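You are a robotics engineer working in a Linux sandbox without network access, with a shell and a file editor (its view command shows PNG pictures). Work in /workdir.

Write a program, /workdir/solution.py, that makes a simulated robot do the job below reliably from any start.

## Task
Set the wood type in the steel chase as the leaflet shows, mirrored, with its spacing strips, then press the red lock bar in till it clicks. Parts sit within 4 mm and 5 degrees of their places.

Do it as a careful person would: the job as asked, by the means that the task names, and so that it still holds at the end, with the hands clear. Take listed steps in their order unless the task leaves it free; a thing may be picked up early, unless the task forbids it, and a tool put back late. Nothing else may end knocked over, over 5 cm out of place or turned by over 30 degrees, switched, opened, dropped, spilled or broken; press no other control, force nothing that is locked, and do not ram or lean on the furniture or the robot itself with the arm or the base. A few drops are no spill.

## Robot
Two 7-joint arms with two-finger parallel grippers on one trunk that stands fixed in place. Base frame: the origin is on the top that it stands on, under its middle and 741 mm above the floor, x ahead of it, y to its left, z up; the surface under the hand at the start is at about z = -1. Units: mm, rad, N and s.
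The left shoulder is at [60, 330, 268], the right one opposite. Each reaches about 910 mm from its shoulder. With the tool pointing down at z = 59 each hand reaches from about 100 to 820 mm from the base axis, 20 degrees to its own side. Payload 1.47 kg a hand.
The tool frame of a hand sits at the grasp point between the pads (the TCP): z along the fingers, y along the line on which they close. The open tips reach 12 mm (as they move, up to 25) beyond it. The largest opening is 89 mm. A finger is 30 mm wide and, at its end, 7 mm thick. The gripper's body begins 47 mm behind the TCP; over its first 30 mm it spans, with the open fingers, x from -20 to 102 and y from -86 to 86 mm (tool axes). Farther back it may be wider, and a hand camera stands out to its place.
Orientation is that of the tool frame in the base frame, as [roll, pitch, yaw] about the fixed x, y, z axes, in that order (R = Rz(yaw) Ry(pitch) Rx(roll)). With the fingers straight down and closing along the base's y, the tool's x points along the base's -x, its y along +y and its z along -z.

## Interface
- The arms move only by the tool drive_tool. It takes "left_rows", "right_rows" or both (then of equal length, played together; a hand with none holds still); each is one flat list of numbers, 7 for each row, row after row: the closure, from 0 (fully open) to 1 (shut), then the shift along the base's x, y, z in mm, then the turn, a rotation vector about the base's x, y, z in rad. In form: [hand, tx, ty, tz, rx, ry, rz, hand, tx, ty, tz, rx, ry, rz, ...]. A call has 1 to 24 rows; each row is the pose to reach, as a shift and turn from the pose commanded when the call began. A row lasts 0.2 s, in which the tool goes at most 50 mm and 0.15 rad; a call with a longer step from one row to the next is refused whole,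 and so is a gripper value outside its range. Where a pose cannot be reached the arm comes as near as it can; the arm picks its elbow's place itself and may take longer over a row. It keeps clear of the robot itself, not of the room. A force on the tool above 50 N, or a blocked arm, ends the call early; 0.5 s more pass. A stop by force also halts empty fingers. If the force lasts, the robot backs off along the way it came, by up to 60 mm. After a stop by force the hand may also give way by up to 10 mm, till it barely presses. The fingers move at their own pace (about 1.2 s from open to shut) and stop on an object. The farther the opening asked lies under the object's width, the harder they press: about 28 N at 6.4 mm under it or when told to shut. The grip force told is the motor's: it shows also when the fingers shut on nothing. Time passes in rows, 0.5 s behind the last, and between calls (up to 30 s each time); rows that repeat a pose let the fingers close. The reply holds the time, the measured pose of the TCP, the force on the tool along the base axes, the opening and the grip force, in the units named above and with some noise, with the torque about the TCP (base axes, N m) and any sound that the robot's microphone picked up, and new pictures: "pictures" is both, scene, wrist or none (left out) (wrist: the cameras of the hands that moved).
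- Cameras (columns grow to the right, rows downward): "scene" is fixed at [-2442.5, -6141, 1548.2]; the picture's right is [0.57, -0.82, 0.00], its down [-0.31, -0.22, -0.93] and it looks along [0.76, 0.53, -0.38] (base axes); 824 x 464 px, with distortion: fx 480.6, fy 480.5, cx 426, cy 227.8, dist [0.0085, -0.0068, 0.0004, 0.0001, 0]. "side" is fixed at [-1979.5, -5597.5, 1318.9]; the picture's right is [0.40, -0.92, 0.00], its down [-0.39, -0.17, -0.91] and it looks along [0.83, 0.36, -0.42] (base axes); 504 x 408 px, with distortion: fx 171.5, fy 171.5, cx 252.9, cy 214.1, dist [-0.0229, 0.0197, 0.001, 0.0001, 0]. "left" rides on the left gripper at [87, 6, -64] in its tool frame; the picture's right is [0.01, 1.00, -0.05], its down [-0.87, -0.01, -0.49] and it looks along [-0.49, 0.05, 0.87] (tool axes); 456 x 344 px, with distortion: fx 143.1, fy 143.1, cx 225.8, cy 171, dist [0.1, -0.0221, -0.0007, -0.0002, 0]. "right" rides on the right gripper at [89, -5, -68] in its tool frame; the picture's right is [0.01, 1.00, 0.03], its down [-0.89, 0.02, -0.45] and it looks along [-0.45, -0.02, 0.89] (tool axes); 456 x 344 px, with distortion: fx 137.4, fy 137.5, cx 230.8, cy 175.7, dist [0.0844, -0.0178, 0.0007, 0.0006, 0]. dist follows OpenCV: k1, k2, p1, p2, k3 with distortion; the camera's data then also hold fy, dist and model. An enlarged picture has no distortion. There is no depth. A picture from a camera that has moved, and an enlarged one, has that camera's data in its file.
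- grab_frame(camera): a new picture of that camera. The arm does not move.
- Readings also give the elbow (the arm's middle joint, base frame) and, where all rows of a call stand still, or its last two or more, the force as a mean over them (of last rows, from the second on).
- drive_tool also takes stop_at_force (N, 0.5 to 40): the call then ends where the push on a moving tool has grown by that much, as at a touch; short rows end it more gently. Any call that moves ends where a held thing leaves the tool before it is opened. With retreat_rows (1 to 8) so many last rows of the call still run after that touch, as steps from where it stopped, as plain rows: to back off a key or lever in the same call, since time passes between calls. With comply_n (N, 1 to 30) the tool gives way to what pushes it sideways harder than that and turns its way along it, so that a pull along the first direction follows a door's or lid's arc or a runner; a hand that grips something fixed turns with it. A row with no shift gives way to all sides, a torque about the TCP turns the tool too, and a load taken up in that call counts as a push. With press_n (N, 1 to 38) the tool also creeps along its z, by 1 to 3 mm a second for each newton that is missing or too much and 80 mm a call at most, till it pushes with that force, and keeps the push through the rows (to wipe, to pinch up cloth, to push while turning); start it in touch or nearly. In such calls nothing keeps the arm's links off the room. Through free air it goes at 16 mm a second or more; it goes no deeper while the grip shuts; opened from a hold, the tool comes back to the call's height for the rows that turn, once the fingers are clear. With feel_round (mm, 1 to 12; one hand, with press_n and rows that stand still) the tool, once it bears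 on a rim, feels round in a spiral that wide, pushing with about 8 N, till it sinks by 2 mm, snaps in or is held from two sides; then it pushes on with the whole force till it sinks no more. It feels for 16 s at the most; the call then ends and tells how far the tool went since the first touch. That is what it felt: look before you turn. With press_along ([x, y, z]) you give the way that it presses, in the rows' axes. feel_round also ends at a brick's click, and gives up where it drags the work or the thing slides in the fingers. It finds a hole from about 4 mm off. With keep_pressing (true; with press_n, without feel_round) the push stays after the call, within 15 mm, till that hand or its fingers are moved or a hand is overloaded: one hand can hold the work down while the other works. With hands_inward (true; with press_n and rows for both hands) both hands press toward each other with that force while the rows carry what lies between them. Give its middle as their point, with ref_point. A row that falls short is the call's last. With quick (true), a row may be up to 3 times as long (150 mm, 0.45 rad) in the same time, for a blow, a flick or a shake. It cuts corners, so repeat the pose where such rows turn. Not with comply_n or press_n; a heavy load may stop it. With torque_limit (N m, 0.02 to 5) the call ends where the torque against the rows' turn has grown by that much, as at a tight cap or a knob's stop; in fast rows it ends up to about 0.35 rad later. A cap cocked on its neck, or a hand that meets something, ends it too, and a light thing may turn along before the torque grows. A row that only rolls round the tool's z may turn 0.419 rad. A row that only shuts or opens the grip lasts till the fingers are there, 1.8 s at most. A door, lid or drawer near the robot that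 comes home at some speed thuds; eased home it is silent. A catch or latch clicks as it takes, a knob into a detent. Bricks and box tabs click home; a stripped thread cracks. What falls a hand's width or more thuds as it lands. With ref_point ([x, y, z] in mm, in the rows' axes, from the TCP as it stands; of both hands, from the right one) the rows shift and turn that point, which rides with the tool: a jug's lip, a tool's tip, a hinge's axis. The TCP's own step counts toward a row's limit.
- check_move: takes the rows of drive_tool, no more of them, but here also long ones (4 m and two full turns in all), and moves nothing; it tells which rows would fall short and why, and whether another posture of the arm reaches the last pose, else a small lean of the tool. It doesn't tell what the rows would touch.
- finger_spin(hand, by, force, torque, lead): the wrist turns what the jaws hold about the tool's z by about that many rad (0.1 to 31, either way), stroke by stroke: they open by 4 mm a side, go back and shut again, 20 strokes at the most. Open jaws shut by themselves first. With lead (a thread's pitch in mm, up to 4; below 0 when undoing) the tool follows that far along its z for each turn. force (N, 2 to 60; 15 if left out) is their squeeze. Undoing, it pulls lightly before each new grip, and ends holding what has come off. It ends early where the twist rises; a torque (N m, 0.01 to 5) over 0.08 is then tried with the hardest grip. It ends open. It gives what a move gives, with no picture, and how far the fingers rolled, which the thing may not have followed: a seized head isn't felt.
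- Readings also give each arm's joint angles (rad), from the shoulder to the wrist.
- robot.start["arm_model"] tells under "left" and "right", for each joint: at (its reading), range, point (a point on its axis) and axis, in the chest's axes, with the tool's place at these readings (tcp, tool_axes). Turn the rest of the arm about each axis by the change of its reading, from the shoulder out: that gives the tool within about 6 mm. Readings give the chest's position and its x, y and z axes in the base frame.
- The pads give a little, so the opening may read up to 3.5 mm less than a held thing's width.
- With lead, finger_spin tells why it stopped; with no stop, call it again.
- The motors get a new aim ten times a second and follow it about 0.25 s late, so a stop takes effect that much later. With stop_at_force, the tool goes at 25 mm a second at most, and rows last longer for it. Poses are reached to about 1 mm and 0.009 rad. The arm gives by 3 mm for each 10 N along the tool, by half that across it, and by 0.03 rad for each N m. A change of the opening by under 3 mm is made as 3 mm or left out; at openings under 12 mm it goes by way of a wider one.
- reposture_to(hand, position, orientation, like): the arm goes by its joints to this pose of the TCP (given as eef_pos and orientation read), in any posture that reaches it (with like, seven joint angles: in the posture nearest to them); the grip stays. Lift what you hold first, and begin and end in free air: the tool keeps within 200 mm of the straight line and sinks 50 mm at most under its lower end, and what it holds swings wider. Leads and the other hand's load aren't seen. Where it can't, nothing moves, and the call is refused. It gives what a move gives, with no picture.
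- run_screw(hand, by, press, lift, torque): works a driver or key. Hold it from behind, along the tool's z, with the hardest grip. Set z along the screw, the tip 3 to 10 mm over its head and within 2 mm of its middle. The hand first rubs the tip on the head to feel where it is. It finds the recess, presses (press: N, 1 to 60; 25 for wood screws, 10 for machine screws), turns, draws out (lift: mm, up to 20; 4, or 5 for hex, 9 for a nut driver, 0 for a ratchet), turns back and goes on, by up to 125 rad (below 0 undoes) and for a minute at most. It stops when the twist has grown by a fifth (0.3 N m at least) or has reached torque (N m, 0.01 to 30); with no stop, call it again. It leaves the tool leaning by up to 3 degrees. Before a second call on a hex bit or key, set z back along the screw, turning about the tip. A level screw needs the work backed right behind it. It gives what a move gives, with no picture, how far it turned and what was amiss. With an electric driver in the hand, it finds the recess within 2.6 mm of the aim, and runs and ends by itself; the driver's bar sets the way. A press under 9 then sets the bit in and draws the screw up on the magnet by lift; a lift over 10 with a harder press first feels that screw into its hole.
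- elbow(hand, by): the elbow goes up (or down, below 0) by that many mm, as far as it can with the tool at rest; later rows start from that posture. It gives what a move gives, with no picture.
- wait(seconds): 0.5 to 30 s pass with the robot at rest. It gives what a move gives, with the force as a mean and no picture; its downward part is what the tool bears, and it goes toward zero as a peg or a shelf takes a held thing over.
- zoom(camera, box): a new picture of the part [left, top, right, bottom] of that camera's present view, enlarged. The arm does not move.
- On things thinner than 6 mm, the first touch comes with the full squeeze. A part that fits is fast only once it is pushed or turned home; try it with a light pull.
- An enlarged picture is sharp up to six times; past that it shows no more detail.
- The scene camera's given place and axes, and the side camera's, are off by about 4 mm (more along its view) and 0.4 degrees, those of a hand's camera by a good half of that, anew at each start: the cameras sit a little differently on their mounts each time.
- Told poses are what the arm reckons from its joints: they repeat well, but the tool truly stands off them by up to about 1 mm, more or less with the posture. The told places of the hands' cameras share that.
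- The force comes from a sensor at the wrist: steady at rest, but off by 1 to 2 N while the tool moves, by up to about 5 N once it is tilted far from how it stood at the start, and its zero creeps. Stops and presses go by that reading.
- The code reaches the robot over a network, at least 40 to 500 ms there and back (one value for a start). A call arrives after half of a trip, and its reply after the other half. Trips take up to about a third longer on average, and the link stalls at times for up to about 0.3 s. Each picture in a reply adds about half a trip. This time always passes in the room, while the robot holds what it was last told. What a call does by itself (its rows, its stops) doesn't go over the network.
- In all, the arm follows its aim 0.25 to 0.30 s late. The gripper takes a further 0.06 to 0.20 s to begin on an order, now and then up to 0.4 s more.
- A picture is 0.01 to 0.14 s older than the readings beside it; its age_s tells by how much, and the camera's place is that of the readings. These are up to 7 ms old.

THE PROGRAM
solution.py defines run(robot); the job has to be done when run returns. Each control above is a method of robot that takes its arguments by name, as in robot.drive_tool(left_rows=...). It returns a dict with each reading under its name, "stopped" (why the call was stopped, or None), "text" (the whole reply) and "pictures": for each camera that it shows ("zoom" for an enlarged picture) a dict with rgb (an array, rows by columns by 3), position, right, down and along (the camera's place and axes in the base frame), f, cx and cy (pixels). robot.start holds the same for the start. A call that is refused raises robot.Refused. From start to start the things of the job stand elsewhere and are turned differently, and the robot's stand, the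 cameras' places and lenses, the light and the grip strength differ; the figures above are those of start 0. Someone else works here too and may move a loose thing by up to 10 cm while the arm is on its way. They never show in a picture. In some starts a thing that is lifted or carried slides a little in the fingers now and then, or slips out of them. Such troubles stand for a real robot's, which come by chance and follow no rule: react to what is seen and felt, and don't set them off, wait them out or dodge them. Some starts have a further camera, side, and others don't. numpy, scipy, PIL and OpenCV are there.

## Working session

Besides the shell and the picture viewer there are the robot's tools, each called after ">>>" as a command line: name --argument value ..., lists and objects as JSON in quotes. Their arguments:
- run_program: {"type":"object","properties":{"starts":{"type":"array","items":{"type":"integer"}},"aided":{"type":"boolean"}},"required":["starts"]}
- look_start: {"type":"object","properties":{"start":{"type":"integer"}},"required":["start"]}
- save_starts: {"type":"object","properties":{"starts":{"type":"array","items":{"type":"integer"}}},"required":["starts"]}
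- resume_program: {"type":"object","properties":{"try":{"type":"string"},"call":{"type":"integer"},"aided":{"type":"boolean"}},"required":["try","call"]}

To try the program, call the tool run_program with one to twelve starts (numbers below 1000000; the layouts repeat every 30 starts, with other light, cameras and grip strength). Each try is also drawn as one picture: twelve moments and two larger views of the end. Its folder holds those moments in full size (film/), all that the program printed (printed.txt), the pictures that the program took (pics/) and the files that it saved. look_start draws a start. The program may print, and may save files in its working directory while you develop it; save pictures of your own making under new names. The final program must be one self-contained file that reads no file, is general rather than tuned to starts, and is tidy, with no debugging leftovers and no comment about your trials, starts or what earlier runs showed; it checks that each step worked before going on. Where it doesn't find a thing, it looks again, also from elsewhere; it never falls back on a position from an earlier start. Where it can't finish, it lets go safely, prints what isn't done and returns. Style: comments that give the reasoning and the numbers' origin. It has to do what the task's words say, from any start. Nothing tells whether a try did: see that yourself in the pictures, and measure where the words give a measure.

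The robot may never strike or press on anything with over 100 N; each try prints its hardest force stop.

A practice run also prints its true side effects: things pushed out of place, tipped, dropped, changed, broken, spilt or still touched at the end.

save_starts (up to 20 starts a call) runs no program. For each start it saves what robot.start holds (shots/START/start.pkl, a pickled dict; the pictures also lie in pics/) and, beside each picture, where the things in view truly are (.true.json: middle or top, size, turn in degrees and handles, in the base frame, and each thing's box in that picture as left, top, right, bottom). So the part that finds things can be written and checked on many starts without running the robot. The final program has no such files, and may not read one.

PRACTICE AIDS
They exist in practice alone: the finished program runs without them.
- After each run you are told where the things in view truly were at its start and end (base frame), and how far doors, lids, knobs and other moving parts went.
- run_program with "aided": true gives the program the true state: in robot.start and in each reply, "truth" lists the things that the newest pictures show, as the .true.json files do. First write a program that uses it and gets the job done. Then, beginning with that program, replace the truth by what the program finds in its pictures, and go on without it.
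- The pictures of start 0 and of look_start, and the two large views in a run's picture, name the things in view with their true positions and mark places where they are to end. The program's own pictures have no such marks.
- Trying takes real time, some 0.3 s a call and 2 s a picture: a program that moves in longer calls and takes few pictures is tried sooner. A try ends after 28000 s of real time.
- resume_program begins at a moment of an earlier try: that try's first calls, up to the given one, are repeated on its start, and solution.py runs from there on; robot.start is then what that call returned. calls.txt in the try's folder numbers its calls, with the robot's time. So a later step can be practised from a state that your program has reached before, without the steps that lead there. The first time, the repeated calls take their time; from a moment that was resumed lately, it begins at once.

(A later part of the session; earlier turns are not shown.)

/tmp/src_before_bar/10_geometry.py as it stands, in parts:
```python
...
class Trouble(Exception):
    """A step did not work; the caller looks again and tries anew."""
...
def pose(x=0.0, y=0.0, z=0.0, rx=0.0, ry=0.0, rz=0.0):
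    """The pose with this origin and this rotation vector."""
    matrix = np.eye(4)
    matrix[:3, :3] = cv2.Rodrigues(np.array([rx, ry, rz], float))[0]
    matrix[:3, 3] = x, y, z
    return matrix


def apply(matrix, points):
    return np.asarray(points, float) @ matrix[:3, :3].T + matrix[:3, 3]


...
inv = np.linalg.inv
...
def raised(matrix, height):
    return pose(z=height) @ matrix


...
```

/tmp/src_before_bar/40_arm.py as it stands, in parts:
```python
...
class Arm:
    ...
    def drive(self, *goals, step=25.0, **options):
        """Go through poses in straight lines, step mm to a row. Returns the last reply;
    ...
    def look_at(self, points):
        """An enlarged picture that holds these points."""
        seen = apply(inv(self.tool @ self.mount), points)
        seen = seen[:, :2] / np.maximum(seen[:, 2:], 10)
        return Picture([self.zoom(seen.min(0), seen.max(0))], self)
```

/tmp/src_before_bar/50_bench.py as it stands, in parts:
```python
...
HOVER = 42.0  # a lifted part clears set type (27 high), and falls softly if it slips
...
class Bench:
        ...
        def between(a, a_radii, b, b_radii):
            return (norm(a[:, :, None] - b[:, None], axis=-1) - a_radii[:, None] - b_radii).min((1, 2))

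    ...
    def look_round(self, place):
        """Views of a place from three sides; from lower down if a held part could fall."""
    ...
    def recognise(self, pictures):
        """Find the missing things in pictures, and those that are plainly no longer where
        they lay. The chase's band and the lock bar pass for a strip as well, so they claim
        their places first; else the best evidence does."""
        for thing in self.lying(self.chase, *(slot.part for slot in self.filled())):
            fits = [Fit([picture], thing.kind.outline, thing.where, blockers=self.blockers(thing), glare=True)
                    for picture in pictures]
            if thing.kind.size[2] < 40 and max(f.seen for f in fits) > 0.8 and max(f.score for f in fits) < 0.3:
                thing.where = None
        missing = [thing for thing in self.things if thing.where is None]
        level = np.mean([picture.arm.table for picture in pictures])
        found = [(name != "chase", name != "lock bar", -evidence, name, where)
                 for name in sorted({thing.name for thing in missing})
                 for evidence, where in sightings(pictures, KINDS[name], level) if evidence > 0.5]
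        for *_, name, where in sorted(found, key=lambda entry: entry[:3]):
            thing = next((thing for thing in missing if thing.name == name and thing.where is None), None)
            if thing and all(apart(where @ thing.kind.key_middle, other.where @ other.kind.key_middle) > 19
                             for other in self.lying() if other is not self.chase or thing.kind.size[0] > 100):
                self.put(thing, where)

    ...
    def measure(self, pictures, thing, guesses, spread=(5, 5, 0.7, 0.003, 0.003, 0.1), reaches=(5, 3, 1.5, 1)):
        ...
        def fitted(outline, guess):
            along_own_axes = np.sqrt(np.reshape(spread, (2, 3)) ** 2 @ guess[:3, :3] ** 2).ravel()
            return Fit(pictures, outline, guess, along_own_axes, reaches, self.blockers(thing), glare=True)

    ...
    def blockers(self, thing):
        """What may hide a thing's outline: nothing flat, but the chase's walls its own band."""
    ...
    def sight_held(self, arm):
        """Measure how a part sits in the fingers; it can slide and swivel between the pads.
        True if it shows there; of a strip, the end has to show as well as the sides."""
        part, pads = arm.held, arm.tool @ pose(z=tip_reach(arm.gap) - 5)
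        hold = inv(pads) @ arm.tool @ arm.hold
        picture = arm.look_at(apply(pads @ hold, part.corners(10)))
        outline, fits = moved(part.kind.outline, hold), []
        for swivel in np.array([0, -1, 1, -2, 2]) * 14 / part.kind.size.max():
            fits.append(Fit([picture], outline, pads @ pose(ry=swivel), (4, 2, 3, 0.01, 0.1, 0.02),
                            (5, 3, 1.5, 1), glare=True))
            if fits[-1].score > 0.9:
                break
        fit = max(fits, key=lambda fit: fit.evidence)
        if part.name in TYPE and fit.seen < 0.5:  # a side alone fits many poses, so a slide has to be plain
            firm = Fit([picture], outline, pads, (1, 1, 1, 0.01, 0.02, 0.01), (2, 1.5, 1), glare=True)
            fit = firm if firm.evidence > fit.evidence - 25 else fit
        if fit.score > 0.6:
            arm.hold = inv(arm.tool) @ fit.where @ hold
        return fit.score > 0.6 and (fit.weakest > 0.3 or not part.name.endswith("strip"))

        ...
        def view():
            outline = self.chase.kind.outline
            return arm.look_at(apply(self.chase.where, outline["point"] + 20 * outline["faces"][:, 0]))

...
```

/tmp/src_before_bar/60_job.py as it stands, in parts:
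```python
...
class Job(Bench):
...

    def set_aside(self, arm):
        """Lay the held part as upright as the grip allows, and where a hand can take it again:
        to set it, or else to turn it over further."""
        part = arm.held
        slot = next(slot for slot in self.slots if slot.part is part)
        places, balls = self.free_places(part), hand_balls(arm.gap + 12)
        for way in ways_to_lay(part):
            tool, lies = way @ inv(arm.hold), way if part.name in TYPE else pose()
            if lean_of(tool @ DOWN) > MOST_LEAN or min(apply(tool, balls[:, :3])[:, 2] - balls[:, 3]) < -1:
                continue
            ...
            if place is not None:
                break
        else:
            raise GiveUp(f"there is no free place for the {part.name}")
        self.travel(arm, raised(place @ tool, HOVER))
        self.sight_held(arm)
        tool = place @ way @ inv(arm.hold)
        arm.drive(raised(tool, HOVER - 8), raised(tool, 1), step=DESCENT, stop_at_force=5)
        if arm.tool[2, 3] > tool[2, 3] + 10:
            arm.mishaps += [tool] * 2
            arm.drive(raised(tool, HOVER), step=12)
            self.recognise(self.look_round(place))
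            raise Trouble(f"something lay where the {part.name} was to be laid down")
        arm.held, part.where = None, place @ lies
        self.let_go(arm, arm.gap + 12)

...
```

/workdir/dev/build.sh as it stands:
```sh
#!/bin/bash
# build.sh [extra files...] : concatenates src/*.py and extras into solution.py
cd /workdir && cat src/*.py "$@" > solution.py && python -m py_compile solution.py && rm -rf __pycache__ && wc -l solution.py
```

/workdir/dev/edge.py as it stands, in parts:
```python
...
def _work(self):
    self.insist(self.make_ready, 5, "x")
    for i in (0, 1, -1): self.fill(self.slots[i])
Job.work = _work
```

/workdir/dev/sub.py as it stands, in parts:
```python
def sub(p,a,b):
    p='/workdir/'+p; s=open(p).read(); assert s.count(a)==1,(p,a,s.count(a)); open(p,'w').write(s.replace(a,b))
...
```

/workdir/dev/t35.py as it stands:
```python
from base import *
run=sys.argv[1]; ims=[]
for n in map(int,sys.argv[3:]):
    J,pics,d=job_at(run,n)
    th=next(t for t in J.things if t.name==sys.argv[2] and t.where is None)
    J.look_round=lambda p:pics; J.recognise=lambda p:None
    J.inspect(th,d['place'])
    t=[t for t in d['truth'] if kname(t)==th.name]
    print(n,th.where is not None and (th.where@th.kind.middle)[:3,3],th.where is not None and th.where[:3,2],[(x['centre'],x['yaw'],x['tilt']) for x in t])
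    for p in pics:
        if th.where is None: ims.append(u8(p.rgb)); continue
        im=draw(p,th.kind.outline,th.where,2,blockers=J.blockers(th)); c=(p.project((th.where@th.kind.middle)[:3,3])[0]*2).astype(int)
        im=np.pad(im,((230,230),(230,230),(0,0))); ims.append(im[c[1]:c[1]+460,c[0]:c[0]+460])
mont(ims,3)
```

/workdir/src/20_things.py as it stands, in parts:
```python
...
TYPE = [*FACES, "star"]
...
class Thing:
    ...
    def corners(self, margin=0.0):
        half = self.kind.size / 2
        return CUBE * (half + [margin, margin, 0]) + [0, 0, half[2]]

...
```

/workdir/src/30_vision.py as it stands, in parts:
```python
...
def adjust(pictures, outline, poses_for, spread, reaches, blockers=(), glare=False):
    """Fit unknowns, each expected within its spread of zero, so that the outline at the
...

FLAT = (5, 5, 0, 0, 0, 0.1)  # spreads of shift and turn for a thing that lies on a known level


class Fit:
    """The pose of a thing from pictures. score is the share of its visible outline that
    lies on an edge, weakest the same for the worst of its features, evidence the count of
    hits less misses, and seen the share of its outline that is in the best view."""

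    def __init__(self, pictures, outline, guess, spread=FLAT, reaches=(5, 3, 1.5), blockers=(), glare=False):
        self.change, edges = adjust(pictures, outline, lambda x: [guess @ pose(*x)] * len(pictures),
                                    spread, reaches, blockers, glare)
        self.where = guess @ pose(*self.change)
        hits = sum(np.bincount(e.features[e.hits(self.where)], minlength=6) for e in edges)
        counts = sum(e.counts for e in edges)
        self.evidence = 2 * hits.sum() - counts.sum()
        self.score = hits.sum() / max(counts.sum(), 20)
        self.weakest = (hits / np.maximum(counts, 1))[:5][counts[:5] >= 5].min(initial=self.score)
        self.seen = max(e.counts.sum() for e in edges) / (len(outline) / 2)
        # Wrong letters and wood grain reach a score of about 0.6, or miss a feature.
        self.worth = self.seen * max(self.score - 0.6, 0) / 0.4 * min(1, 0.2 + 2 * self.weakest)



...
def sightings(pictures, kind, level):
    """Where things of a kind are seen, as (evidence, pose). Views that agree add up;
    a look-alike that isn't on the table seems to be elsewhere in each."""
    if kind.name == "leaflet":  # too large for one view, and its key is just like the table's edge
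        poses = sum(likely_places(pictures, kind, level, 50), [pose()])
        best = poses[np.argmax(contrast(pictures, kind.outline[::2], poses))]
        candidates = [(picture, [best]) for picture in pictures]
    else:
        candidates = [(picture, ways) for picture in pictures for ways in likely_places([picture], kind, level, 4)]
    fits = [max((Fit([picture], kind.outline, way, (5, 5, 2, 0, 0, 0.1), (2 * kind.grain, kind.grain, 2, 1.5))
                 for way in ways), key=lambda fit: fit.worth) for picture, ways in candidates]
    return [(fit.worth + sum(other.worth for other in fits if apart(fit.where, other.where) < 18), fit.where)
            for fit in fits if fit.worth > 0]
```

View /workdir/view/a.png

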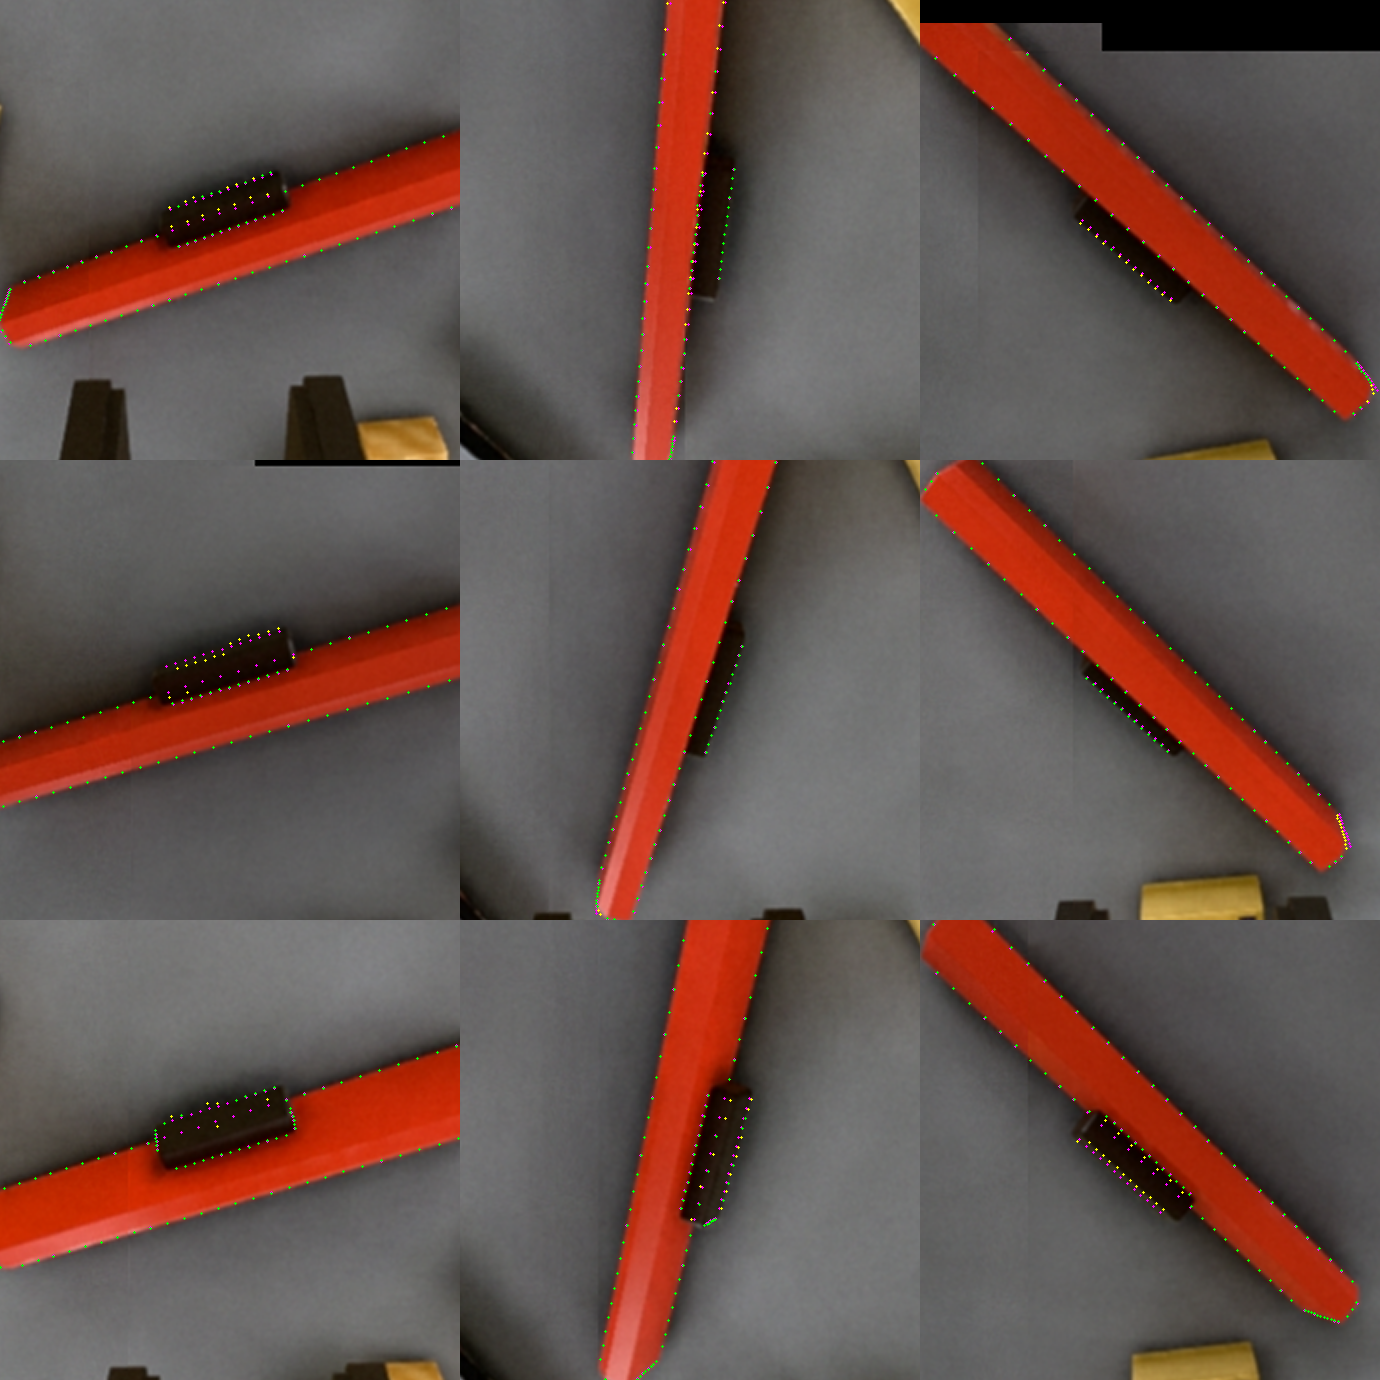

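```bash
cd /workdir/dev; python t35.py 022_start0 "lock bar" 273 285 320 332 417 438; W=175 ./lg 022_start15 420 475 | grep -v "TROUBLE\|recognised\|search \|inspect " | head -40; echo;  W=175 ./lg 022_start0 273 490 | grep -v "TROUBLE\|recognised\|search \|inspect \|\] pick" | head -110
```

```text
273 [ 551.25 -470.15    7.87] [ 0.14 -0.66 -0.74] [([551.0, -470.0, 8.0], -168.0, 138)]
285 [ 551.05 -470.2     7.95] [ 0.14 -0.66 -0.73] [([551.0, -470.0, 8.0], -168.0, 138)]
320 [443.86  49.96   8.6 ] [-0.66 -0.13 -0.74] [([444.0, 50.0, 8.0], 101.0, 138)]
332 [443.83  49.87   8.01] [-0.66 -0.13 -0.74] [([444.0, 50.0, 8.0], 101.0, 138)]
417 [395.16 -22.9    7.7 ] [ 0.69  0.03 -0.72] [([395.0, -23.0, 8.0], -88.0, 138)]
438 [395.26 -22.78   7.87] [ 0.69  0.03 -0.72] [([395.0, -23.0, 8.0], -88.0, 138)]
[420 690] inspected lock bar True [524.8 -239.76 10.63] [60. 2068. 2300.] lean 1.46 score 0.85 ev 159 seen 0.70 err [-0.56 8.66 3.74] 179.4deg tilt 90
[420 690] PRINT Trying again: the lock bar had to be looked for.
[420 690] pick lock bar
[420 690] grip right tilt 1.57 width 12.0 gap 25.0 [0. 0. 17.]
[422 696] sight r lock bar [524.8 -239.76 10.63] [60. 2068. 2300.] score 0.84 weak 0.36 seen 0.60 err [-0.56 8.66 3.74] 179.4deg tilt 90 
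[423 701] . drive r 19 [524.6 -237.2 40.9] F [-0.3 -0.7 0.1] gap 25.2 
[424 702] . drive r 2 [524.6 -237.2 41.1] F [-0.9 -0.6 1.6] gap 11.9 
[425 702] held lock bar tips [0.55 0.08 7.64] axis [176.61 -984.28] yaw -177 score 0.79 weak 0.77 seen 0.27 err [-0.47 6.25 8.65] 179.0deg tilt 93
[426 704] . drive r 5 [524.7 -239.6 83.4] F [-0.7 -0.3 -1.7] gap 11.9 
[426 704] set_aside right
[430 711] held lock bar tips [0.97 -1.86 7.39] axis [176.38 -984.32] yaw -176 score 0.86 weak 0.84 seen 0.29 err [2.09 -2.17 11.94] 171.8deg tilt 136
[431 715] . drive r 18 [203.9 130.7 38.9] F [0.3 -0.2 -0.7] gap 11.9 stopped in row 15: the force
[432 716] . drive r 3 [203.3 131.5 66.7] F [0. 0.2 -1.3] gap 11.9 
[442 728] PRINT Trying again: something lay where the lock bar was to be laid down.
[442 728] set_aside right
[446 737] held lock bar tips [1.17 -4.76 7. ] axis [120.98 -992.66] yaw -121 score 0.92 weak 0.91 seen 0.30 err [-2.35 -2.53 14.73] 175.1deg tilt 129
[447 741] . drive r 19 [508.4 -351.9 38.4] F [-0.4 -0.5 0.3] gap 11.9 stopped in row 16: the force
[448 743] . drive r 3 [508.9 -351.3 66.2] F [0. -0.6 -1.9] gap 11.9 
[459 757] PRINT Trying again: something lay where the lock bar was to be laid down.
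[459 757] set_aside right
[461 760] held lock bar tips [1.87 -6.78 7.15] axis [96.68 -995.32] yaw -97 score 0.91 weak 0.91 seen 0.29 err [-8.64 2.31 13.6 ] -179.9deg tilt 84
[462 763] . drive r 19 [503.8 -349.5 41.8] F [-0.3 -0.4 0.3] gap 11.9 stopped in row 15: the force
[463 764] . drive r 3 [502.5 -349.6 68.7] F [-0.2 -0.2 -1.4] gap 11.9 
[472 773] PRINT Trying again: something lay where the lock bar was to be laid down.
[472 773] set_aside right
[474 776] held lock bar tips [2.69 -8.2 6.75] axis [91.64 -995.79] yaw -92 score 0.91 weak 0.91 seen 0.29 err [9.04 -1.51 16.18] 179.6deg tilt 85
[475 780] . drive r 18 [497. -349.4 41.8] F [-0.2 -0.5 0.2] gap 11.9 stopped in row 13: the force

[273 496] inspected lock bar True [550.71 -468.59 19.2 ] [332. -3110. -162.] lean 3.04 score 0.83 ev 159 seen 0.69 err [-0.5 2.47 0.76] 0.2deg tilt 138
[273 496] grip right tilt 3.14 width 24.0 gap 37.0 [0 0 3]
[275 503] . drive r 2 [551.5 -472.7 76.8] F [-1. 0.6 0.1] gap 36.4 
[285 514] inspected lock bar True [550.72 -468.5 19.24] [331. -3110. -159.] lean 3.04 score 0.81 ev 154 seen 0.69 err [-0.5 2.54 0.8 ] 0.2deg tilt 138
[285 514] PRINT Trying again: the lock bar had to be looked for.
[285 514] grip right tilt 3.14 width 24.0 gap 37.0 [0 0 3]
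[287 523] sight r lock bar [550.91 -469.18 17.87] [336. -3111. -159.] score 0.79 weak 0.18 seen 0.64 err [-0.28 1.87 -0.58] 0.3deg tilt 138 
[288 528] . drive r 19 [551.5 -470.4 33.6] F [-0.9 0.6 0.6] gap 36.4 
[289 530] . drive r 2 [552.8 -471.4 37.5] F [-1.9 0.8 6.2] gap 17.8 
[290 532] . drive r 2 [552.5 -471.5 37.7] F [-0.9 0.5 0.4] gap 36.8 
[291 534] . drive r 5 [551.8 -473.4 76.2] F [-0.6 0.5 0.1] gap 36.8 
[291 534] PRINT Trying again: the fingers missed the lock bar.
[291 534] grip right tilt 3.14 width 24.0 gap 37.0 [0 0 3]
[293 536] sight r lock bar [551.77 -468.27 17.01] [335. -3118. -160.] score 0.74 weak 0.18 seen 0.64 err [-0.36 2.79 -1.43] 0.2deg tilt 138 
[294 541] . drive r 19 [551.9 -469.6 32.5] F [-1.1 0.5 0.3] gap 36.8 
[295 542] . drive r 2 [551.9 -469.8 34.3] F [-2.7 1. 3.5] gap 25.2 
[296 542] held lock bar tips [0.95 -4.56 -1.03] axis [52.57 1.3 ] yaw 4 score 0.71 weak 0.14 seen 0.46 err [-0.09 4.61 -10.39] -0.9deg tilt 131
[297 545] . drive r 5 [552.1 -471.8 74.4] F [-1.1 0.5 -1.2] gap 22.8 
[297 545] set_aside right
[304 561] held lock bar tips [-4.18 -6.67 -6.36] axis [246.61 2.6 ] yaw 6 score 0.73 weak 0.27 seen 0.40 err [15.57 0.52 -3.67] -12.4deg tilt 169
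[305 566] . drive r 21 [412.9 40. 35.5] F [-1. 0.6 -0.3] gap 22.8 
[306 568] . drive r 2 [412.6 40.2 35.2] F [-0.7 0.8 0.7] gap 35.3 
[307 570] . drive r 6 [393.4 33.6 77.6] F [-0.5 0.5 0.9] gap 35.3 
[307 570] grip right tilt 0.0 width 12 gap 20 [0 -4 15]
[308 571] . drive r 2 [393.1 33.5 77.4] F [-0.6 0.5 0.8] gap 19.9 
[320 588] inspected lock bar True [445.53 50.11 19.77] [1953. 2379. 128.] lean 3.04 score 0.82 ev 157 seen 0.69 err [2.58 0.38 1.32] 0.3deg tilt 138
[320 588] PRINT Trying again: the lock bar had to be looked for.
[320 588] grip right tilt 3.14 width 24.0 gap 37.0 [0 0 3]
[322 598] . drive r 2 [441.3 49.1 78. ] F [-0.9 0.3 0.5] gap 37.1 
[332 610] inspected lock bar True [450.54 51.07 17.63] [2014. -1650. -541.] lean 2.51 score 0.83 ev 161 seen 0.69 err [0.46 -0.12 1.14] -179.7deg tilt 138
[332 610] PRINT Trying again: the lock bar had to be looked for.
[332 610] grip right tilt 1.57 width 12.0 gap 25.0 [-35. 0. 17.]
[333 614] . drive r 2 [445.8 50.3 169.9] F [-0.8 0.5 0.4] gap 25.2 
[336 622] sight r lock bar [451.27 52.62 17. ] [1924. -1726. -487.] score 0.90 weak 0.33 seen 0.51 err [1.24 1.25 0.52] 176.5deg tilt 138 
[336 622] PRINT Trying again: the lock bar lies otherwise than it seemed.
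[336 622] grip right tilt 1.57 width 12.0 gap 25.0 [35. 0. 17.]
[338 628] sight r lock bar [445.27 48.48 23.48] [1990. -1682. -516.] score 1.00 weak 1.00 seen 0.43 err [-4.71 -2.76 6.95] 179.0deg tilt 138 
[339 634] . drive r 24 [422.5 5.4 38. ] F [-0.6 0.5 1.4] gap 25.2 
[340 636] . drive r 2 [422.4 5.4 38. ] F [-0.8 0.2 1.3] gap 4.5 
[341 638] . drive r 2 [422.4 5.4 38. ] F [-0.6 0.4 1.3] gap 25.2 
[342 640] . drive r 6 [403.3 -1.1 80.2] F [-0.8 0.3 1.2] gap 25.2 
[342 640] PRINT Trying again: the fingers missed the lock bar.
[342 640] grip right tilt 1.57 width 12.0 gap 25.0 [35. 0. 17.]
[344 645] sight r lock bar [452.23 48.77 16.23] [1925. -1736. -483.] score 0.75 weak 0.45 seen 0.52 err [2.25 -2.56 -0.3 ] 176.1deg tilt 138 
[345 651] . drive r 24 [422.5 6.2 37.1] F [-0.6 0.7 1.3] gap 25.2 
[346 652] . drive r 3 [427.9 7.5 33.2] F [-0.5 0.9 1.2] gap 25.2 
[347 654] . drive r 2 [428.1 7.4 33. ] F [-0.7 0.1 1.9] gap 4.5 
[348 656] . drive r 2 [428.1 7.5 33. ] F [-0.5 0.6 0.9] gap 24.5 
[349 658] . drive r 6 [408.3 2.3 74.9] F [-1.1 0.4 0.7] gap 24.5 
[349 658] PRINT Trying again: the fingers missed the lock bar.
[349 658] grip right tilt 1.57 width 12.0 gap 25.0 [35. 0. 17.]
[351 659] sight r lock bar [454.87 49.27 13.34] [1896. -1754. -464.] score 0.81 weak 0.36 seen 0.52 err [4.89 -2.17 -3.17] 174.1deg tilt 138 
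[352 666] . drive r 24 [427.8 8.6 32.7] F [-0.5 0.6 1.3] gap 24.5 
[353 667] . drive r 1 [429.3 8.7 31.3] F [-0.4 0.5 1.1] gap 24.5 
[354 669] . drive r 2 [429.7 8.8 31.3] F [0.1 0. 2.8] gap 11.9 
[355 669] held lock bar tips [34.99 7.18 6. ] axis [-149.44 -988.77] yaw -149 score 0.56 weak 0.00 seen 0.22 err [5.07 -2.25 -1.98] 173.9deg tilt 138
[356 672] . drive r 6 [409.7 3.4 72.6] F [-0.5 0.6 -0.5] gap 11.9 
[356 672] set_aside right
[357 672] REFUSED reposture_to [421.5 13.71 71.61] it found no way there; nothing moved
[358 672] REFUSED reposture_to [421.5 13.71 71.61] it found no way there; nothing moved
[360 676] REFUSED reposture_to [386.12 -19.93 72.45] it found no way there; nothing moved
[360 676] PRINT Trying again: the right arm has no clear way.
[360 676] set_aside right
[361 676] REFUSED reposture_to [396.5 88.71 71.61] it found no way there; nothing moved
[362 676] REFUSED reposture_to [396.5 88.71 71.61] it found no way there; nothing moved
[363 676] REFUSED reposture_to [396.5 -21.29 71.61] it found no way there; nothing moved
[363 676] PRINT Trying again: the right arm has no clear way.
[363 676] set_aside right
[369 696] held lock bar tips [34.99 7.18 6. ] axis [-149.44 -988.77] yaw -149 score 0.50 weak 0.45 seen 0.44 err [-4. 1.09 -4.28] -174.0deg tilt 29
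[370 700] . drive r 18 [393.4 2.3 31.4] F [-0.5 1.2 -0.7] gap 11.9 
[371 702] . drive r 2 [393.4 2.2 31.2] F [-0.1 0.7 0.1] gap 23.4 
[372 704] . drive r 6 [404.5 -15.1 73. ] F [-0.3 1. 0.7] gap 23.4 
[372 704] grip right tilt 0.0 width 12 gap 20 [0 -4 15]
[373 705] . drive r 2 [404.4 -14.9 72.8] F [-0.2 0.8 0.4] gap 19.6 
[376 710] sight r lock bar [407.36 44.24 -1.02] [0. -0. 701.] score 0.94 weak 0.85 seen 0.85 err [-0.65 -0.76 -0.52] 0.2deg tilt 0 
[376 710] PRINT Trying again: the lock bar lies otherwise than it seemed.
[376 710] grip right tilt 0.0 width 12 gap 20 [0 -4 15]
[378 712] sight r lock bar [407.43 44.17 -1.14] [1. -1. 702.] score 0.95 weak 0.87 seen 0.84 err [-0.57 -0.84 -0.64] 0.2deg tilt 0 
[379 717] . drive r 19 [409.9 41.1 38.9] F [-1. 0.7 0.5] gap 19.6 
[380 718] . drive r 2 [410. 41.2 39. ] F [-1.2 0.4 0.6] gap 11.9 
[381 718] held lock bar tips [0.54 -3.64 14.51] axis [6.84 -2.68] yaw -4 score 0.97 weak 0.92 seen 0.51 err [-0.75 -0.36 0.09] 0.4deg tilt 0
[382 720] . drive r 5 [410.2 40.8 81.2] F [-1.1 0.3 -1.1] gap 11.9 
[387 732] . drive r 3 [411.5 -25.7 62.1] F [-0.7 0. -0.4] gap 11.9 
[388 733] . drive r 2 [411.5 -25.7 61.9] F [-0.5 0.1 0.7] gap 23.4 
[388 733] DROP lock bar [450. -25. 35.95] [886. -886. -1383.]
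[389 735] . drive r 2 [386.4 -25.6 67.2] F [-0.4 0.2 1.1] gap 23.4 
[389 735] PRINT Trying again: DROP lock .
[399 748] inspected lock bar True [388.25 -23.22 17.19] [1827. 1889. 634.] lean 2.50 score 0.81 ev 151 seen 0.69 err [-0.46 0.04 0.78] -180.0deg tilt 138
[408 761] inspected lock bar True [388.15 -23.34 17.34] [-1875. 1814. -599.] lean 2.50 score 0.81 ev 152 seen 0.69 err [-0.54 -0.06 0.96] 0.0deg tilt 138
[408 761] PRINT Trying again: no hand can get at the lock bar.
[417 774] inspected lock bar True [393.25 -23.13 19.5 ] [2209. -2129. -117.] lean 3.04 score 0.80 ev 149 seen 0.69 err [-2.84 -0.11 1.06] 0.1deg tilt 138
[417 774] PRINT Trying again: no hand can get at the lock bar.
[417 774] grip right tilt 3.14 width 24.0 gap 37.0 [0 0 3]
[419 781] . drive r 2 [397. -22.5 77.8] F [-0.7 0.6 0. ] gap 36.4 
[429 792] inspected lock bar True [388.07 -23.3 17.4 ] [1828. 1889. 634.] lean 2.50 score 0.80 ev 146 seen 0.69 err [-0.65 -0.03 0.99] -180.0deg tilt 138
[429 792] PRINT Trying again: the lock bar had to be looked for.
[438 806] inspected lock bar True [393.36 -23.04 19.32] [-2133. -2211. 98.] lean 3.05 score 0.81 ev 152 seen 0.67 err [-2.62 -0.02 0.87] -179.9deg tilt 138
[438 806] PRINT Trying again: no hand can get at the lock bar.
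[438 806] grip right tilt 3.14 width 24.0 gap 37.0 [0 0 3]
[440 812] sight r lock bar [393.68 -22.74 17.89] [-2130. -2214. 99.] score 0.72 weak 0.18 seen 0.64 err [-2.3 0.27 -0.57] -179.8deg tilt 138 
[441 817] . drive r 19 [395.1 -22.7 34.1] F [-0.6 0.7 0. ] gap 36.4 
[442 819] . drive r 2 [395.8 -22.1 37. ] F [-1.4 -0.1 5.8] gap 18.5 
[443 821] . drive r 2 [395.7 -22.3 36.7] F [-1. 0.8 0.1] gap 36.4 
[444 823] . drive r 5 [397.3 -22.9 76.1] F [-0.5 0.6 0.1] gap 36.4 
[444 823] PRINT Trying again: the fingers missed the lock bar.
[444 823] grip right tilt 3.14 width 24.0 gap 37.0 [0 0 3]
[446 828] sight r lock bar [392.26 -22.76 17.4 ] [-2136. -2215. 106.] score 0.81 weak 0.27 seen 0.64 err [-2.71 0.18 -1.06] -179.9deg tilt 138 
[447 833] . drive r 19 [394.1 -22.5 33.6] F [-0.7 0.8 0.1] gap 36.4 
[448 836] . drive r 2 [396.2 -21.2 39.8] F [-0.8 0.1 6. ] gap 16.1 stopped in row 2: the held thing left the tool
[449 838] . drive r 2 [396.4 -21. 39.9] F [-0.6 0.7 0.3] gap 37.1 
```

```bash
cd /workdir/dev; cat > /tmp/e.py <<'E'
from sub import *
between('src/30_vision.py','FLAT = (5, 5, 0, 0, 0, 0.1)','        hits = sum(','''class Fit:
    """The pose of a thing from pictures, given the spread of its shifts and turns about a
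    pivot. score is the share of its visible outline that lies on an edge, weakest the same
    for the worst of its features, evidence the count of hits less misses, and seen the
    share of its outline that is in the best view."""

    def __init__(self, pictures, outline, guess, spread, reaches, blockers=(), glare=True, pivot=None):
        pivot = guess if pivot is None else pivot
        local = inv(pivot) @ guess
        change, edges = adjust(pictures, outline, lambda x: [pivot @ pose(*x) @ local] * len(pictures),
                               spread, reaches, blockers, glare)
        self.where = pivot @ pose(*change) @ local
''')
sub('src/30_vision.py','''    fits = [max((Fit([picture], kind.outline, way, (5, 5, 2, 0, 0, 0.1), (2 * kind.grain, kind.grain, 2, 1.5))
                 for way in ways), key=lambda fit: fit.worth) for picture, ways in candidates]''','''    reaches = 2 * kind.grain, kind.grain, 2, 1.5
    fits = [max((Fit([picture], kind.outline, way, (5, 5, 2, 0, 0, 0.1), reaches, glare=False) for way in ways),
                key=lambda fit: fit.worth) for picture, ways in candidates]''')
sub('src/50_bench.py','''            fits = [Fit([picture], thing.kind.outline, thing.where, blockers=self.blockers(thing), glare=True)
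                    for picture in pictures]''','''            fits = [Fit([picture], thing.kind.outline, thing.where, (5, 5, 0, 0, 0, 0.1), (5, 3, 1.5),
                        self.blockers(thing)) for picture in pictures]''')
sub('src/50_bench.py','''            along_own_axes = np.sqrt(np.reshape(spread, (2, 3)) ** 2 @ guess[:3, :3] ** 2).ravel()
            return Fit(pictures, outline, guess, along_own_axes, reaches, self.blockers(thing), glare=True)''','''            middle = pose(*(guess @ thing.kind.middle)[:3, 3])
            return Fit(pictures, outline, guess, spread, reaches, self.blockers(thing), pivot=middle)''')
between('src/50_bench.py','''        hold = inv(pads) @ arm.tool @ arm.hold''','''        return fit.score > 0.6 and (fit.weakest''','''        guess, outline, fits = arm.tool @ arm.hold, part.kind.outline, []
        picture = arm.look_at(apply(guess, part.corners(10)))
        for swivel in np.array([0, -1, 1, -2, 2]) * 14 / part.kind.size.max():
            fits.append(Fit([picture], outline, pads @ pose(ry=swivel) @ inv(pads) @ guess,
                            (4, 2, 3, 0.01, 0.1, 0.02), (5, 3, 1.5, 1), pivot=pads))
            if fits[-1].score > 0.9:
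                break
        fit = max(fits, key=lambda fit: fit.evidence)
        if part.name in TYPE and fit.seen < 0.5:  # a side alone fits many poses, so a slide has to be plain
            firm = Fit([picture], outline, guess, (1, 1, 1, 0.01, 0.02, 0.01), (2, 1.5, 1), pivot=pads)
            fit = firm if firm.evidence > fit.evidence - 25 else fit
        if fit.score > 0.6:
            arm.hold = inv(arm.tool) @ fit.where
''')
sub('src/60_job.py','''    def set_aside(self, arm):
''','''    def set_aside(self, arm, first_try=True):
''')
sub('src/60_job.py','''        if arm.tool[2, 3] > tool[2, 3] + 10:
            arm.mishaps += [tool] * 2
            arm.drive(raised(tool, HOVER), step=12)
            self.recognise(self.look_round(place))
            raise Trouble(f"something lay where the {part.name} was to be laid down")
''','''        # An early touch means that something lies there, or else that the part hangs low.
        if first_try and arm.tool[2, 3] > tool[2, 3] + 10:
            arm.mishaps += [tool] * 2
            arm.drive(raised(tool, HOVER), step=12)
            self.recognise(self.look_round(place))
            return self.set_aside(arm, False)
''')
E
PYTHONPATH=. python /tmp/e.py; grep -n "\.change\|FLAT" ../src/*.py; ./par t28.py all
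```

```text
WRONG 020_start17 560 E off 103 lean 1.08 got 2.13 err 1.4 score 0.99 ev 81 2.6s
WRONG 020_start17 569 E off 108 lean 1.08 got 2.04 err 2.6 score 0.88 ev 111 2.7s
MISS 020_start17 866 E off 109 lean 1.57 got 0.02 err 45.9 score 0.99 ev 222 2.6s
WRONG 022_start0 192 brown strip off 82 lean 1.57 got 0.49 err 1.2 score 0.82 ev 134 1.7s
WRONG 022_start0 273 lock bar off 20 lean 3.04 got 2.40 err 2.9 score 0.83 ev 173 2.6s
WRONG 022_start0 320 lock bar off 3 lean 3.04 got 2.40 err 2.8 score 0.87 ev 186 2.7s
WRONG 022_start15 315 lock bar off 3 lean 1.47 got 1.57 err 8.8 score 0.87 ev 195 2.5s
WRONG 022_start15 326 lock bar off 10 lean 1.57 got 1.58 err 8.1 score 0.86 ev 189 2.4s
WRONG 022_start24 244 brown strip off 93 lean 0.00 got 0.39 err 0.6 score 0.87 ev 122 1.6s
81 of 87 2.3s each
85 of 88 2.3s each
```

```bash
cd /workdir/dev; sed -i 's/for i in (0, 1, -1): self.fill/for i in (0, -1): self.fill/' edge.py; cat spy.py edge.py > spyedge.py; ./build.sh dev/spyedge.py
```

```text
1875 solution.py
```

>>> run_program --starts '[15,0,25,26]' --aided true

```text
start 15: the program ran to its end; ended at 553 s after 331 calls; force stops 0; side effects: none; picture: runs/023_start15/film.png
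truly, at the start (base frame, mm): steel chase middle [337.0, -155.0, 4.0], turned -47.0 degrees; green spacing strip middle [668.0, -380.0, 2.0], turned -148.0 degrees; brown spacing strip middle [-65.0, 141.0, 2.0], turned -10.0 degrees; brown spacing strip middle [149.0, 142.0, 2.0], turned -42.0 degrees; wood letter c middle [505.0, -111.0, 8.0], turned -17.0 degrees; wood letter u middle [117.0, -79.0, 8.0], turned -80.0 degrees; wood letter r middle [277.0, 85.0, 8.0], turned 74.0 degrees; wood letter r middle [168.0, -349.0, 8.0], turned -37.0 degrees; wood letter y middle [218.0, -272.0, 8.0], turned 52.0 degrees; wood letter w middle [36.0, -81.0, 8.0], turned -141.0 degrees; wood letter e middle [108.0, -196.0, 8.0], turned -6.0 degrees; wood letter e middle [117.0, 66.0, 8.0], turned -105.0 degrees; wood letter k middle [593.0, -390.0, 8.0], turned 125.0 degrees; star block middle [261.0, 4.0, 8.0], turned -152.0 degrees; lock bar middle [496.0, -516.0, 7.0], turned -107.0 degrees; leaflet middle [509.0, 124.0, 129.0], turned -47.0 degrees
truly, at the end (base frame, mm): steel chase middle [337.0, -155.0, 4.0], turned -47.0 degrees; green spacing strip middle [283.0, -97.0, 6.0], turned 133.0 degrees; brown spacing strip middle [-65.0, 141.0, 2.0], turned -10.0 degrees; brown spacing strip middle [149.0, 142.0, 2.0], turned -42.0 degrees; wood letter c middle [505.0, -111.0, 8.0], turned -17.0 degrees; wood letter u middle [117.0, -79.0, 8.0], turned -80.0 degrees; wood letter r middle [277.0, 85.0, 8.0], turned 74.0 degrees; wood letter r middle [168.0, -349.0, 8.0], turned -37.0 degrees; wood letter y middle [218.0, -272.0, 8.0], turned 52.0 degrees; wood letter w middle [36.0, -81.0, 8.0], turned -141.0 degrees; wood letter e middle [108.0, -196.0, 8.0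], turned -6.0 degrees; wood letter e middle [117.0, 66.0, 8.0], turned -105.0 degrees; wood letter k middle [593.0, -390.0, 8.0], turned 125.0 degrees; star block middle [261.0, 4.0, 8.0], turned -152.0 degrees; lock bar middle [298.0, -205.0, 12.0], turned -48.0 degrees
The forme is set, and the lock bar has clicked.
R: DROP green. green strip sought.x2 DROP lock .x3
set 2 real 636 cpu 71

start 0: the program ran to its end; ended at 545 s after 289 calls; force stops 0; side effects: none; picture: runs/023_start0/film.png
truly, at the start (base frame, mm): steel chase middle [280.0, -153.0, 7.0], turned -176.0 degrees; green spacing strip middle [425.0, 66.0, 5.0], turned 160.0 degrees; brown spacing strip middle [265.0, 178.0, 5.0], turned 67.0 degrees; brown spacing strip middle [254.0, -640.0, 5.0], turned 160.0 degrees; wood letter c middle [200.0, -405.0, 11.0], turned 136.0 degrees; wood letter u middle [467.0, 192.0, 11.0], turned -28.0 degrees; wood letter r middle [373.0, 217.0, 11.0], turned 130.0 degrees; wood letter r middle [446.0, -175.0, 11.0], turned 53.0 degrees; wood letter y middle [440.0, 349.0, 11.0], turned 126.0 degrees; wood letter e middle [293.0, -493.0, 11.0], turned 156.0 degrees; wood letter k middle [399.0, -301.0, 11.0], turned -137.0 degrees; star block middle [283.0, 40.0, 11.0], turned 7.0 degrees; lock bar middle [472.0, -505.0, 10.0], turned 153.0 degrees; wood letter t middle [376.0, -358.0, 11.0], turned -120.0 degrees; leaflet middle [612.0, -93.0, 132.0], turned -87.0 degrees; wood letter a middle [299.0, -297.0, 11.0], turned -109.0 degrees
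truly, at the end (base frame, mm): steel chase middle [280.0, -153.0, 7.0], turned -176.0 degrees; green spacing strip middle [359.0, -148.0, 9.0], turned -176.0 degrees; brown spacing strip middle [265.0, 178.0, 5.0], turned 67.0 degrees; brown spacing strip middle [254.0, -640.0, 5.0], turned 160.0 degrees; wood letter c middle [200.0, -405.0, 11.0], turned 136.0 degrees; wood letter u middle [467.0, 192.0, 11.0], turned -28.0 degrees; wood letter r middle [373.0, 217.0, 11.0], turned 130.0 degrees; wood letter r middle [446.0, -175.0, 11.0], turned 53.0 degrees; wood letter y middle [440.0, 349.0, 11.0], turned 126.0 degrees; wood letter e middle [293.0, -493.0, 11.0], turned 156.0 degrees; wood letter k middle [399.0, -301.0, 11.0], turned -137.0 degrees; star block middle [283.0, 40.0, 11.0], turned 7.0 degrees; lock bar middle [266.0, -92.0, 15.0], turned -177.0 degrees
The forme is set, and the lock bar has clicked.
R: DROP green. DROP lock .x3
set 2 real 593 cpu 54

start 25: the program ran to its end; ended at 411 s after 262 calls; force stops 0; side effects: none; picture: runs/023_start25/film.png
truly, at the start (base frame, mm): steel chase middle [351.0, -194.0, 3.0], turned 79.0 degrees; green spacing strip middle [521.0, 164.0, 1.0], turned -171.0 degrees; brown spacing strip middle [316.0, 276.0, 1.0], turned -15.0 degrees; brown spacing strip middle [387.0, -494.0, 1.0], turned -132.0 degrees; wood letter c middle [93.0, -431.0, 7.0], turned -92.0 degrees; wood letter u middle [403.0, 11.0, 7.0], turned -39.0 degrees; wood letter r middle [206.0, 149.0, 7.0], turned -122.0 degrees; wood letter r middle [281.0, -564.0, 7.0], turned 88.0 degrees; wood letter y middle [155.0, -286.0, 7.0], turned 177.0 degrees; wood letter w middle [283.0, 9.0, 7.0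], turned 67.0 degrees; wood letter e middle [439.0, 90.0, 7.0], turned -114.0 degrees; wood letter e middle [157.0, -480.0, 7.0], turned -6.0 degrees; star block middle [170.0, -91.0, 7.0], turned -46.0 degrees; lock bar middle [59.0, -578.0, 6.0], turned -160.0 degrees; leaflet middle [584.0, -202.0, 128.0], turned -100.0 degrees; wood letter t middle [264.0, -502.0, 7.0], turned -92.0 degrees
truly, at the end (base frame, mm): steel chase middle [351.0, -194.0, 3.0], turned 79.0 degrees; green spacing strip middle [336.0, -273.0, 5.0], turned -101.0 degrees; brown spacing strip middle [316.0, 276.0, 1.0], turned -15.0 degrees; brown spacing strip middle [387.0, -494.0, 1.0], turned -132.0 degrees; wood letter c middle [93.0, -431.0, 7.0], turned -92.0 degrees; wood letter u middle [403.0, 11.0, 7.0], turned -39.0 degrees; wood letter r middle [206.0, 149.0, 7.0], turned -122.0 degrees; wood letter r middle [281.0, -564.0, 7.0], turned 88.0 degrees; wood letter y middle [155.0, -286.0, 7.0], turned 177.0 degrees; wood letter w middle [283.0, 9.0, 7.0], turned 67.0 degrees; wood letter e middle [439.0, 90.0, 7.0], turned -114.0 degrees; wood letter e middle [157.0, -480.0, 7.0], turned -6.0 degrees; wood letter k middle [115.0, -154.0, 7.0], turned -83.0 degrees; star block middle [170.0, -91.0, 7.0], turned -46.0 degrees; lock bar middle [130.0, 81.0, 6.0], turned 134.0 degrees
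Giving up: the lock bar could not be set. Still to do: set the brown s
R: DROP green. right arm fell short of a pose. DROP lock . left arm fell short of a pose.x31
set 1 real 476 cpu 54

start 26: the program ran to its end; ended at 409 s after 240 calls; force stops 0; side effects: none; picture: runs/023_start26/film.png
truly, at the start (base frame, mm): steel chase middle [336.0, -127.0, 2.0], turned -94.0 degrees; green spacing strip middle [222.0, 302.0, 0.0], turned -68.0 degrees; brown spacing strip middle [399.0, 151.0, 0.0], turned -95.0 degrees; brown spacing strip middle [499.0, -166.0, 0.0], turned -93.0 degrees; wood letter c middle [455.0, 106.0, 6.0], turned -2.0 degrees; wood letter u middle [499.0, -396.0, 6.0], turned -163.0 degrees; wood letter r middle [295.0, 158.0, 6.0], turned -36.0 degrees; wood letter k middle [445.0, -452.0, 6.0], turned 76.0 degrees; star block middle [319.0, -417.0, 6.0], turned -33.0 degrees; lock bar middle [439.0, -549.0, 5.0], turned 41.0 degrees; leaflet middle [652.0, -97.0, 127.0], turned -84.0 degrees; red poster ink tin middle [611.0, 242.0, 24.0], turned -82.0 degrees; wood letter t middle [372.0, -336.0, 6.0], turned -55.0 degrees; proof pad middle [635.0, -544.0, 0.0], turned -136.0 degrees; wood letter a middle [291.0, -287.0, 6.0], turned -66.0 degrees
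truly, at the end (base frame, mm): steel chase middle [336.0, -127.0, 2.0], turned -94.0 degrees; green spacing strip middle [342.0, -47.0, 4.0], turned 85.0 degrees; brown spacing strip middle [399.0, 151.0, 0.0], turned -95.0 degrees; brown spacing strip middle [499.0, -166.0, 0.0], turned -93.0 degrees; wood letter c middle [455.0, 106.0, 6.0], turned -2.0 degrees; wood letter u middle [499.0, -396.0, 6.0], turned -163.0 degrees; wood letter r middle [295.0, 158.0, 6.0], turned -36.0 degrees; wood letter e middle [190.0, -282.0, 6.0], turned 108.0 degrees; wood letter k middle [445.0, -452.0, 6.0], turned 76.0 degrees; star block middle [319.0, -417.0, 6.0], turned -33.0 degrees; lock bar middle [273.0, -132.0, 10.0], turned -95.0 degrees
The forme is set, and the lock bar has clicked.
R: DROP lock .x3
set 2 real 477 cpu 53
```

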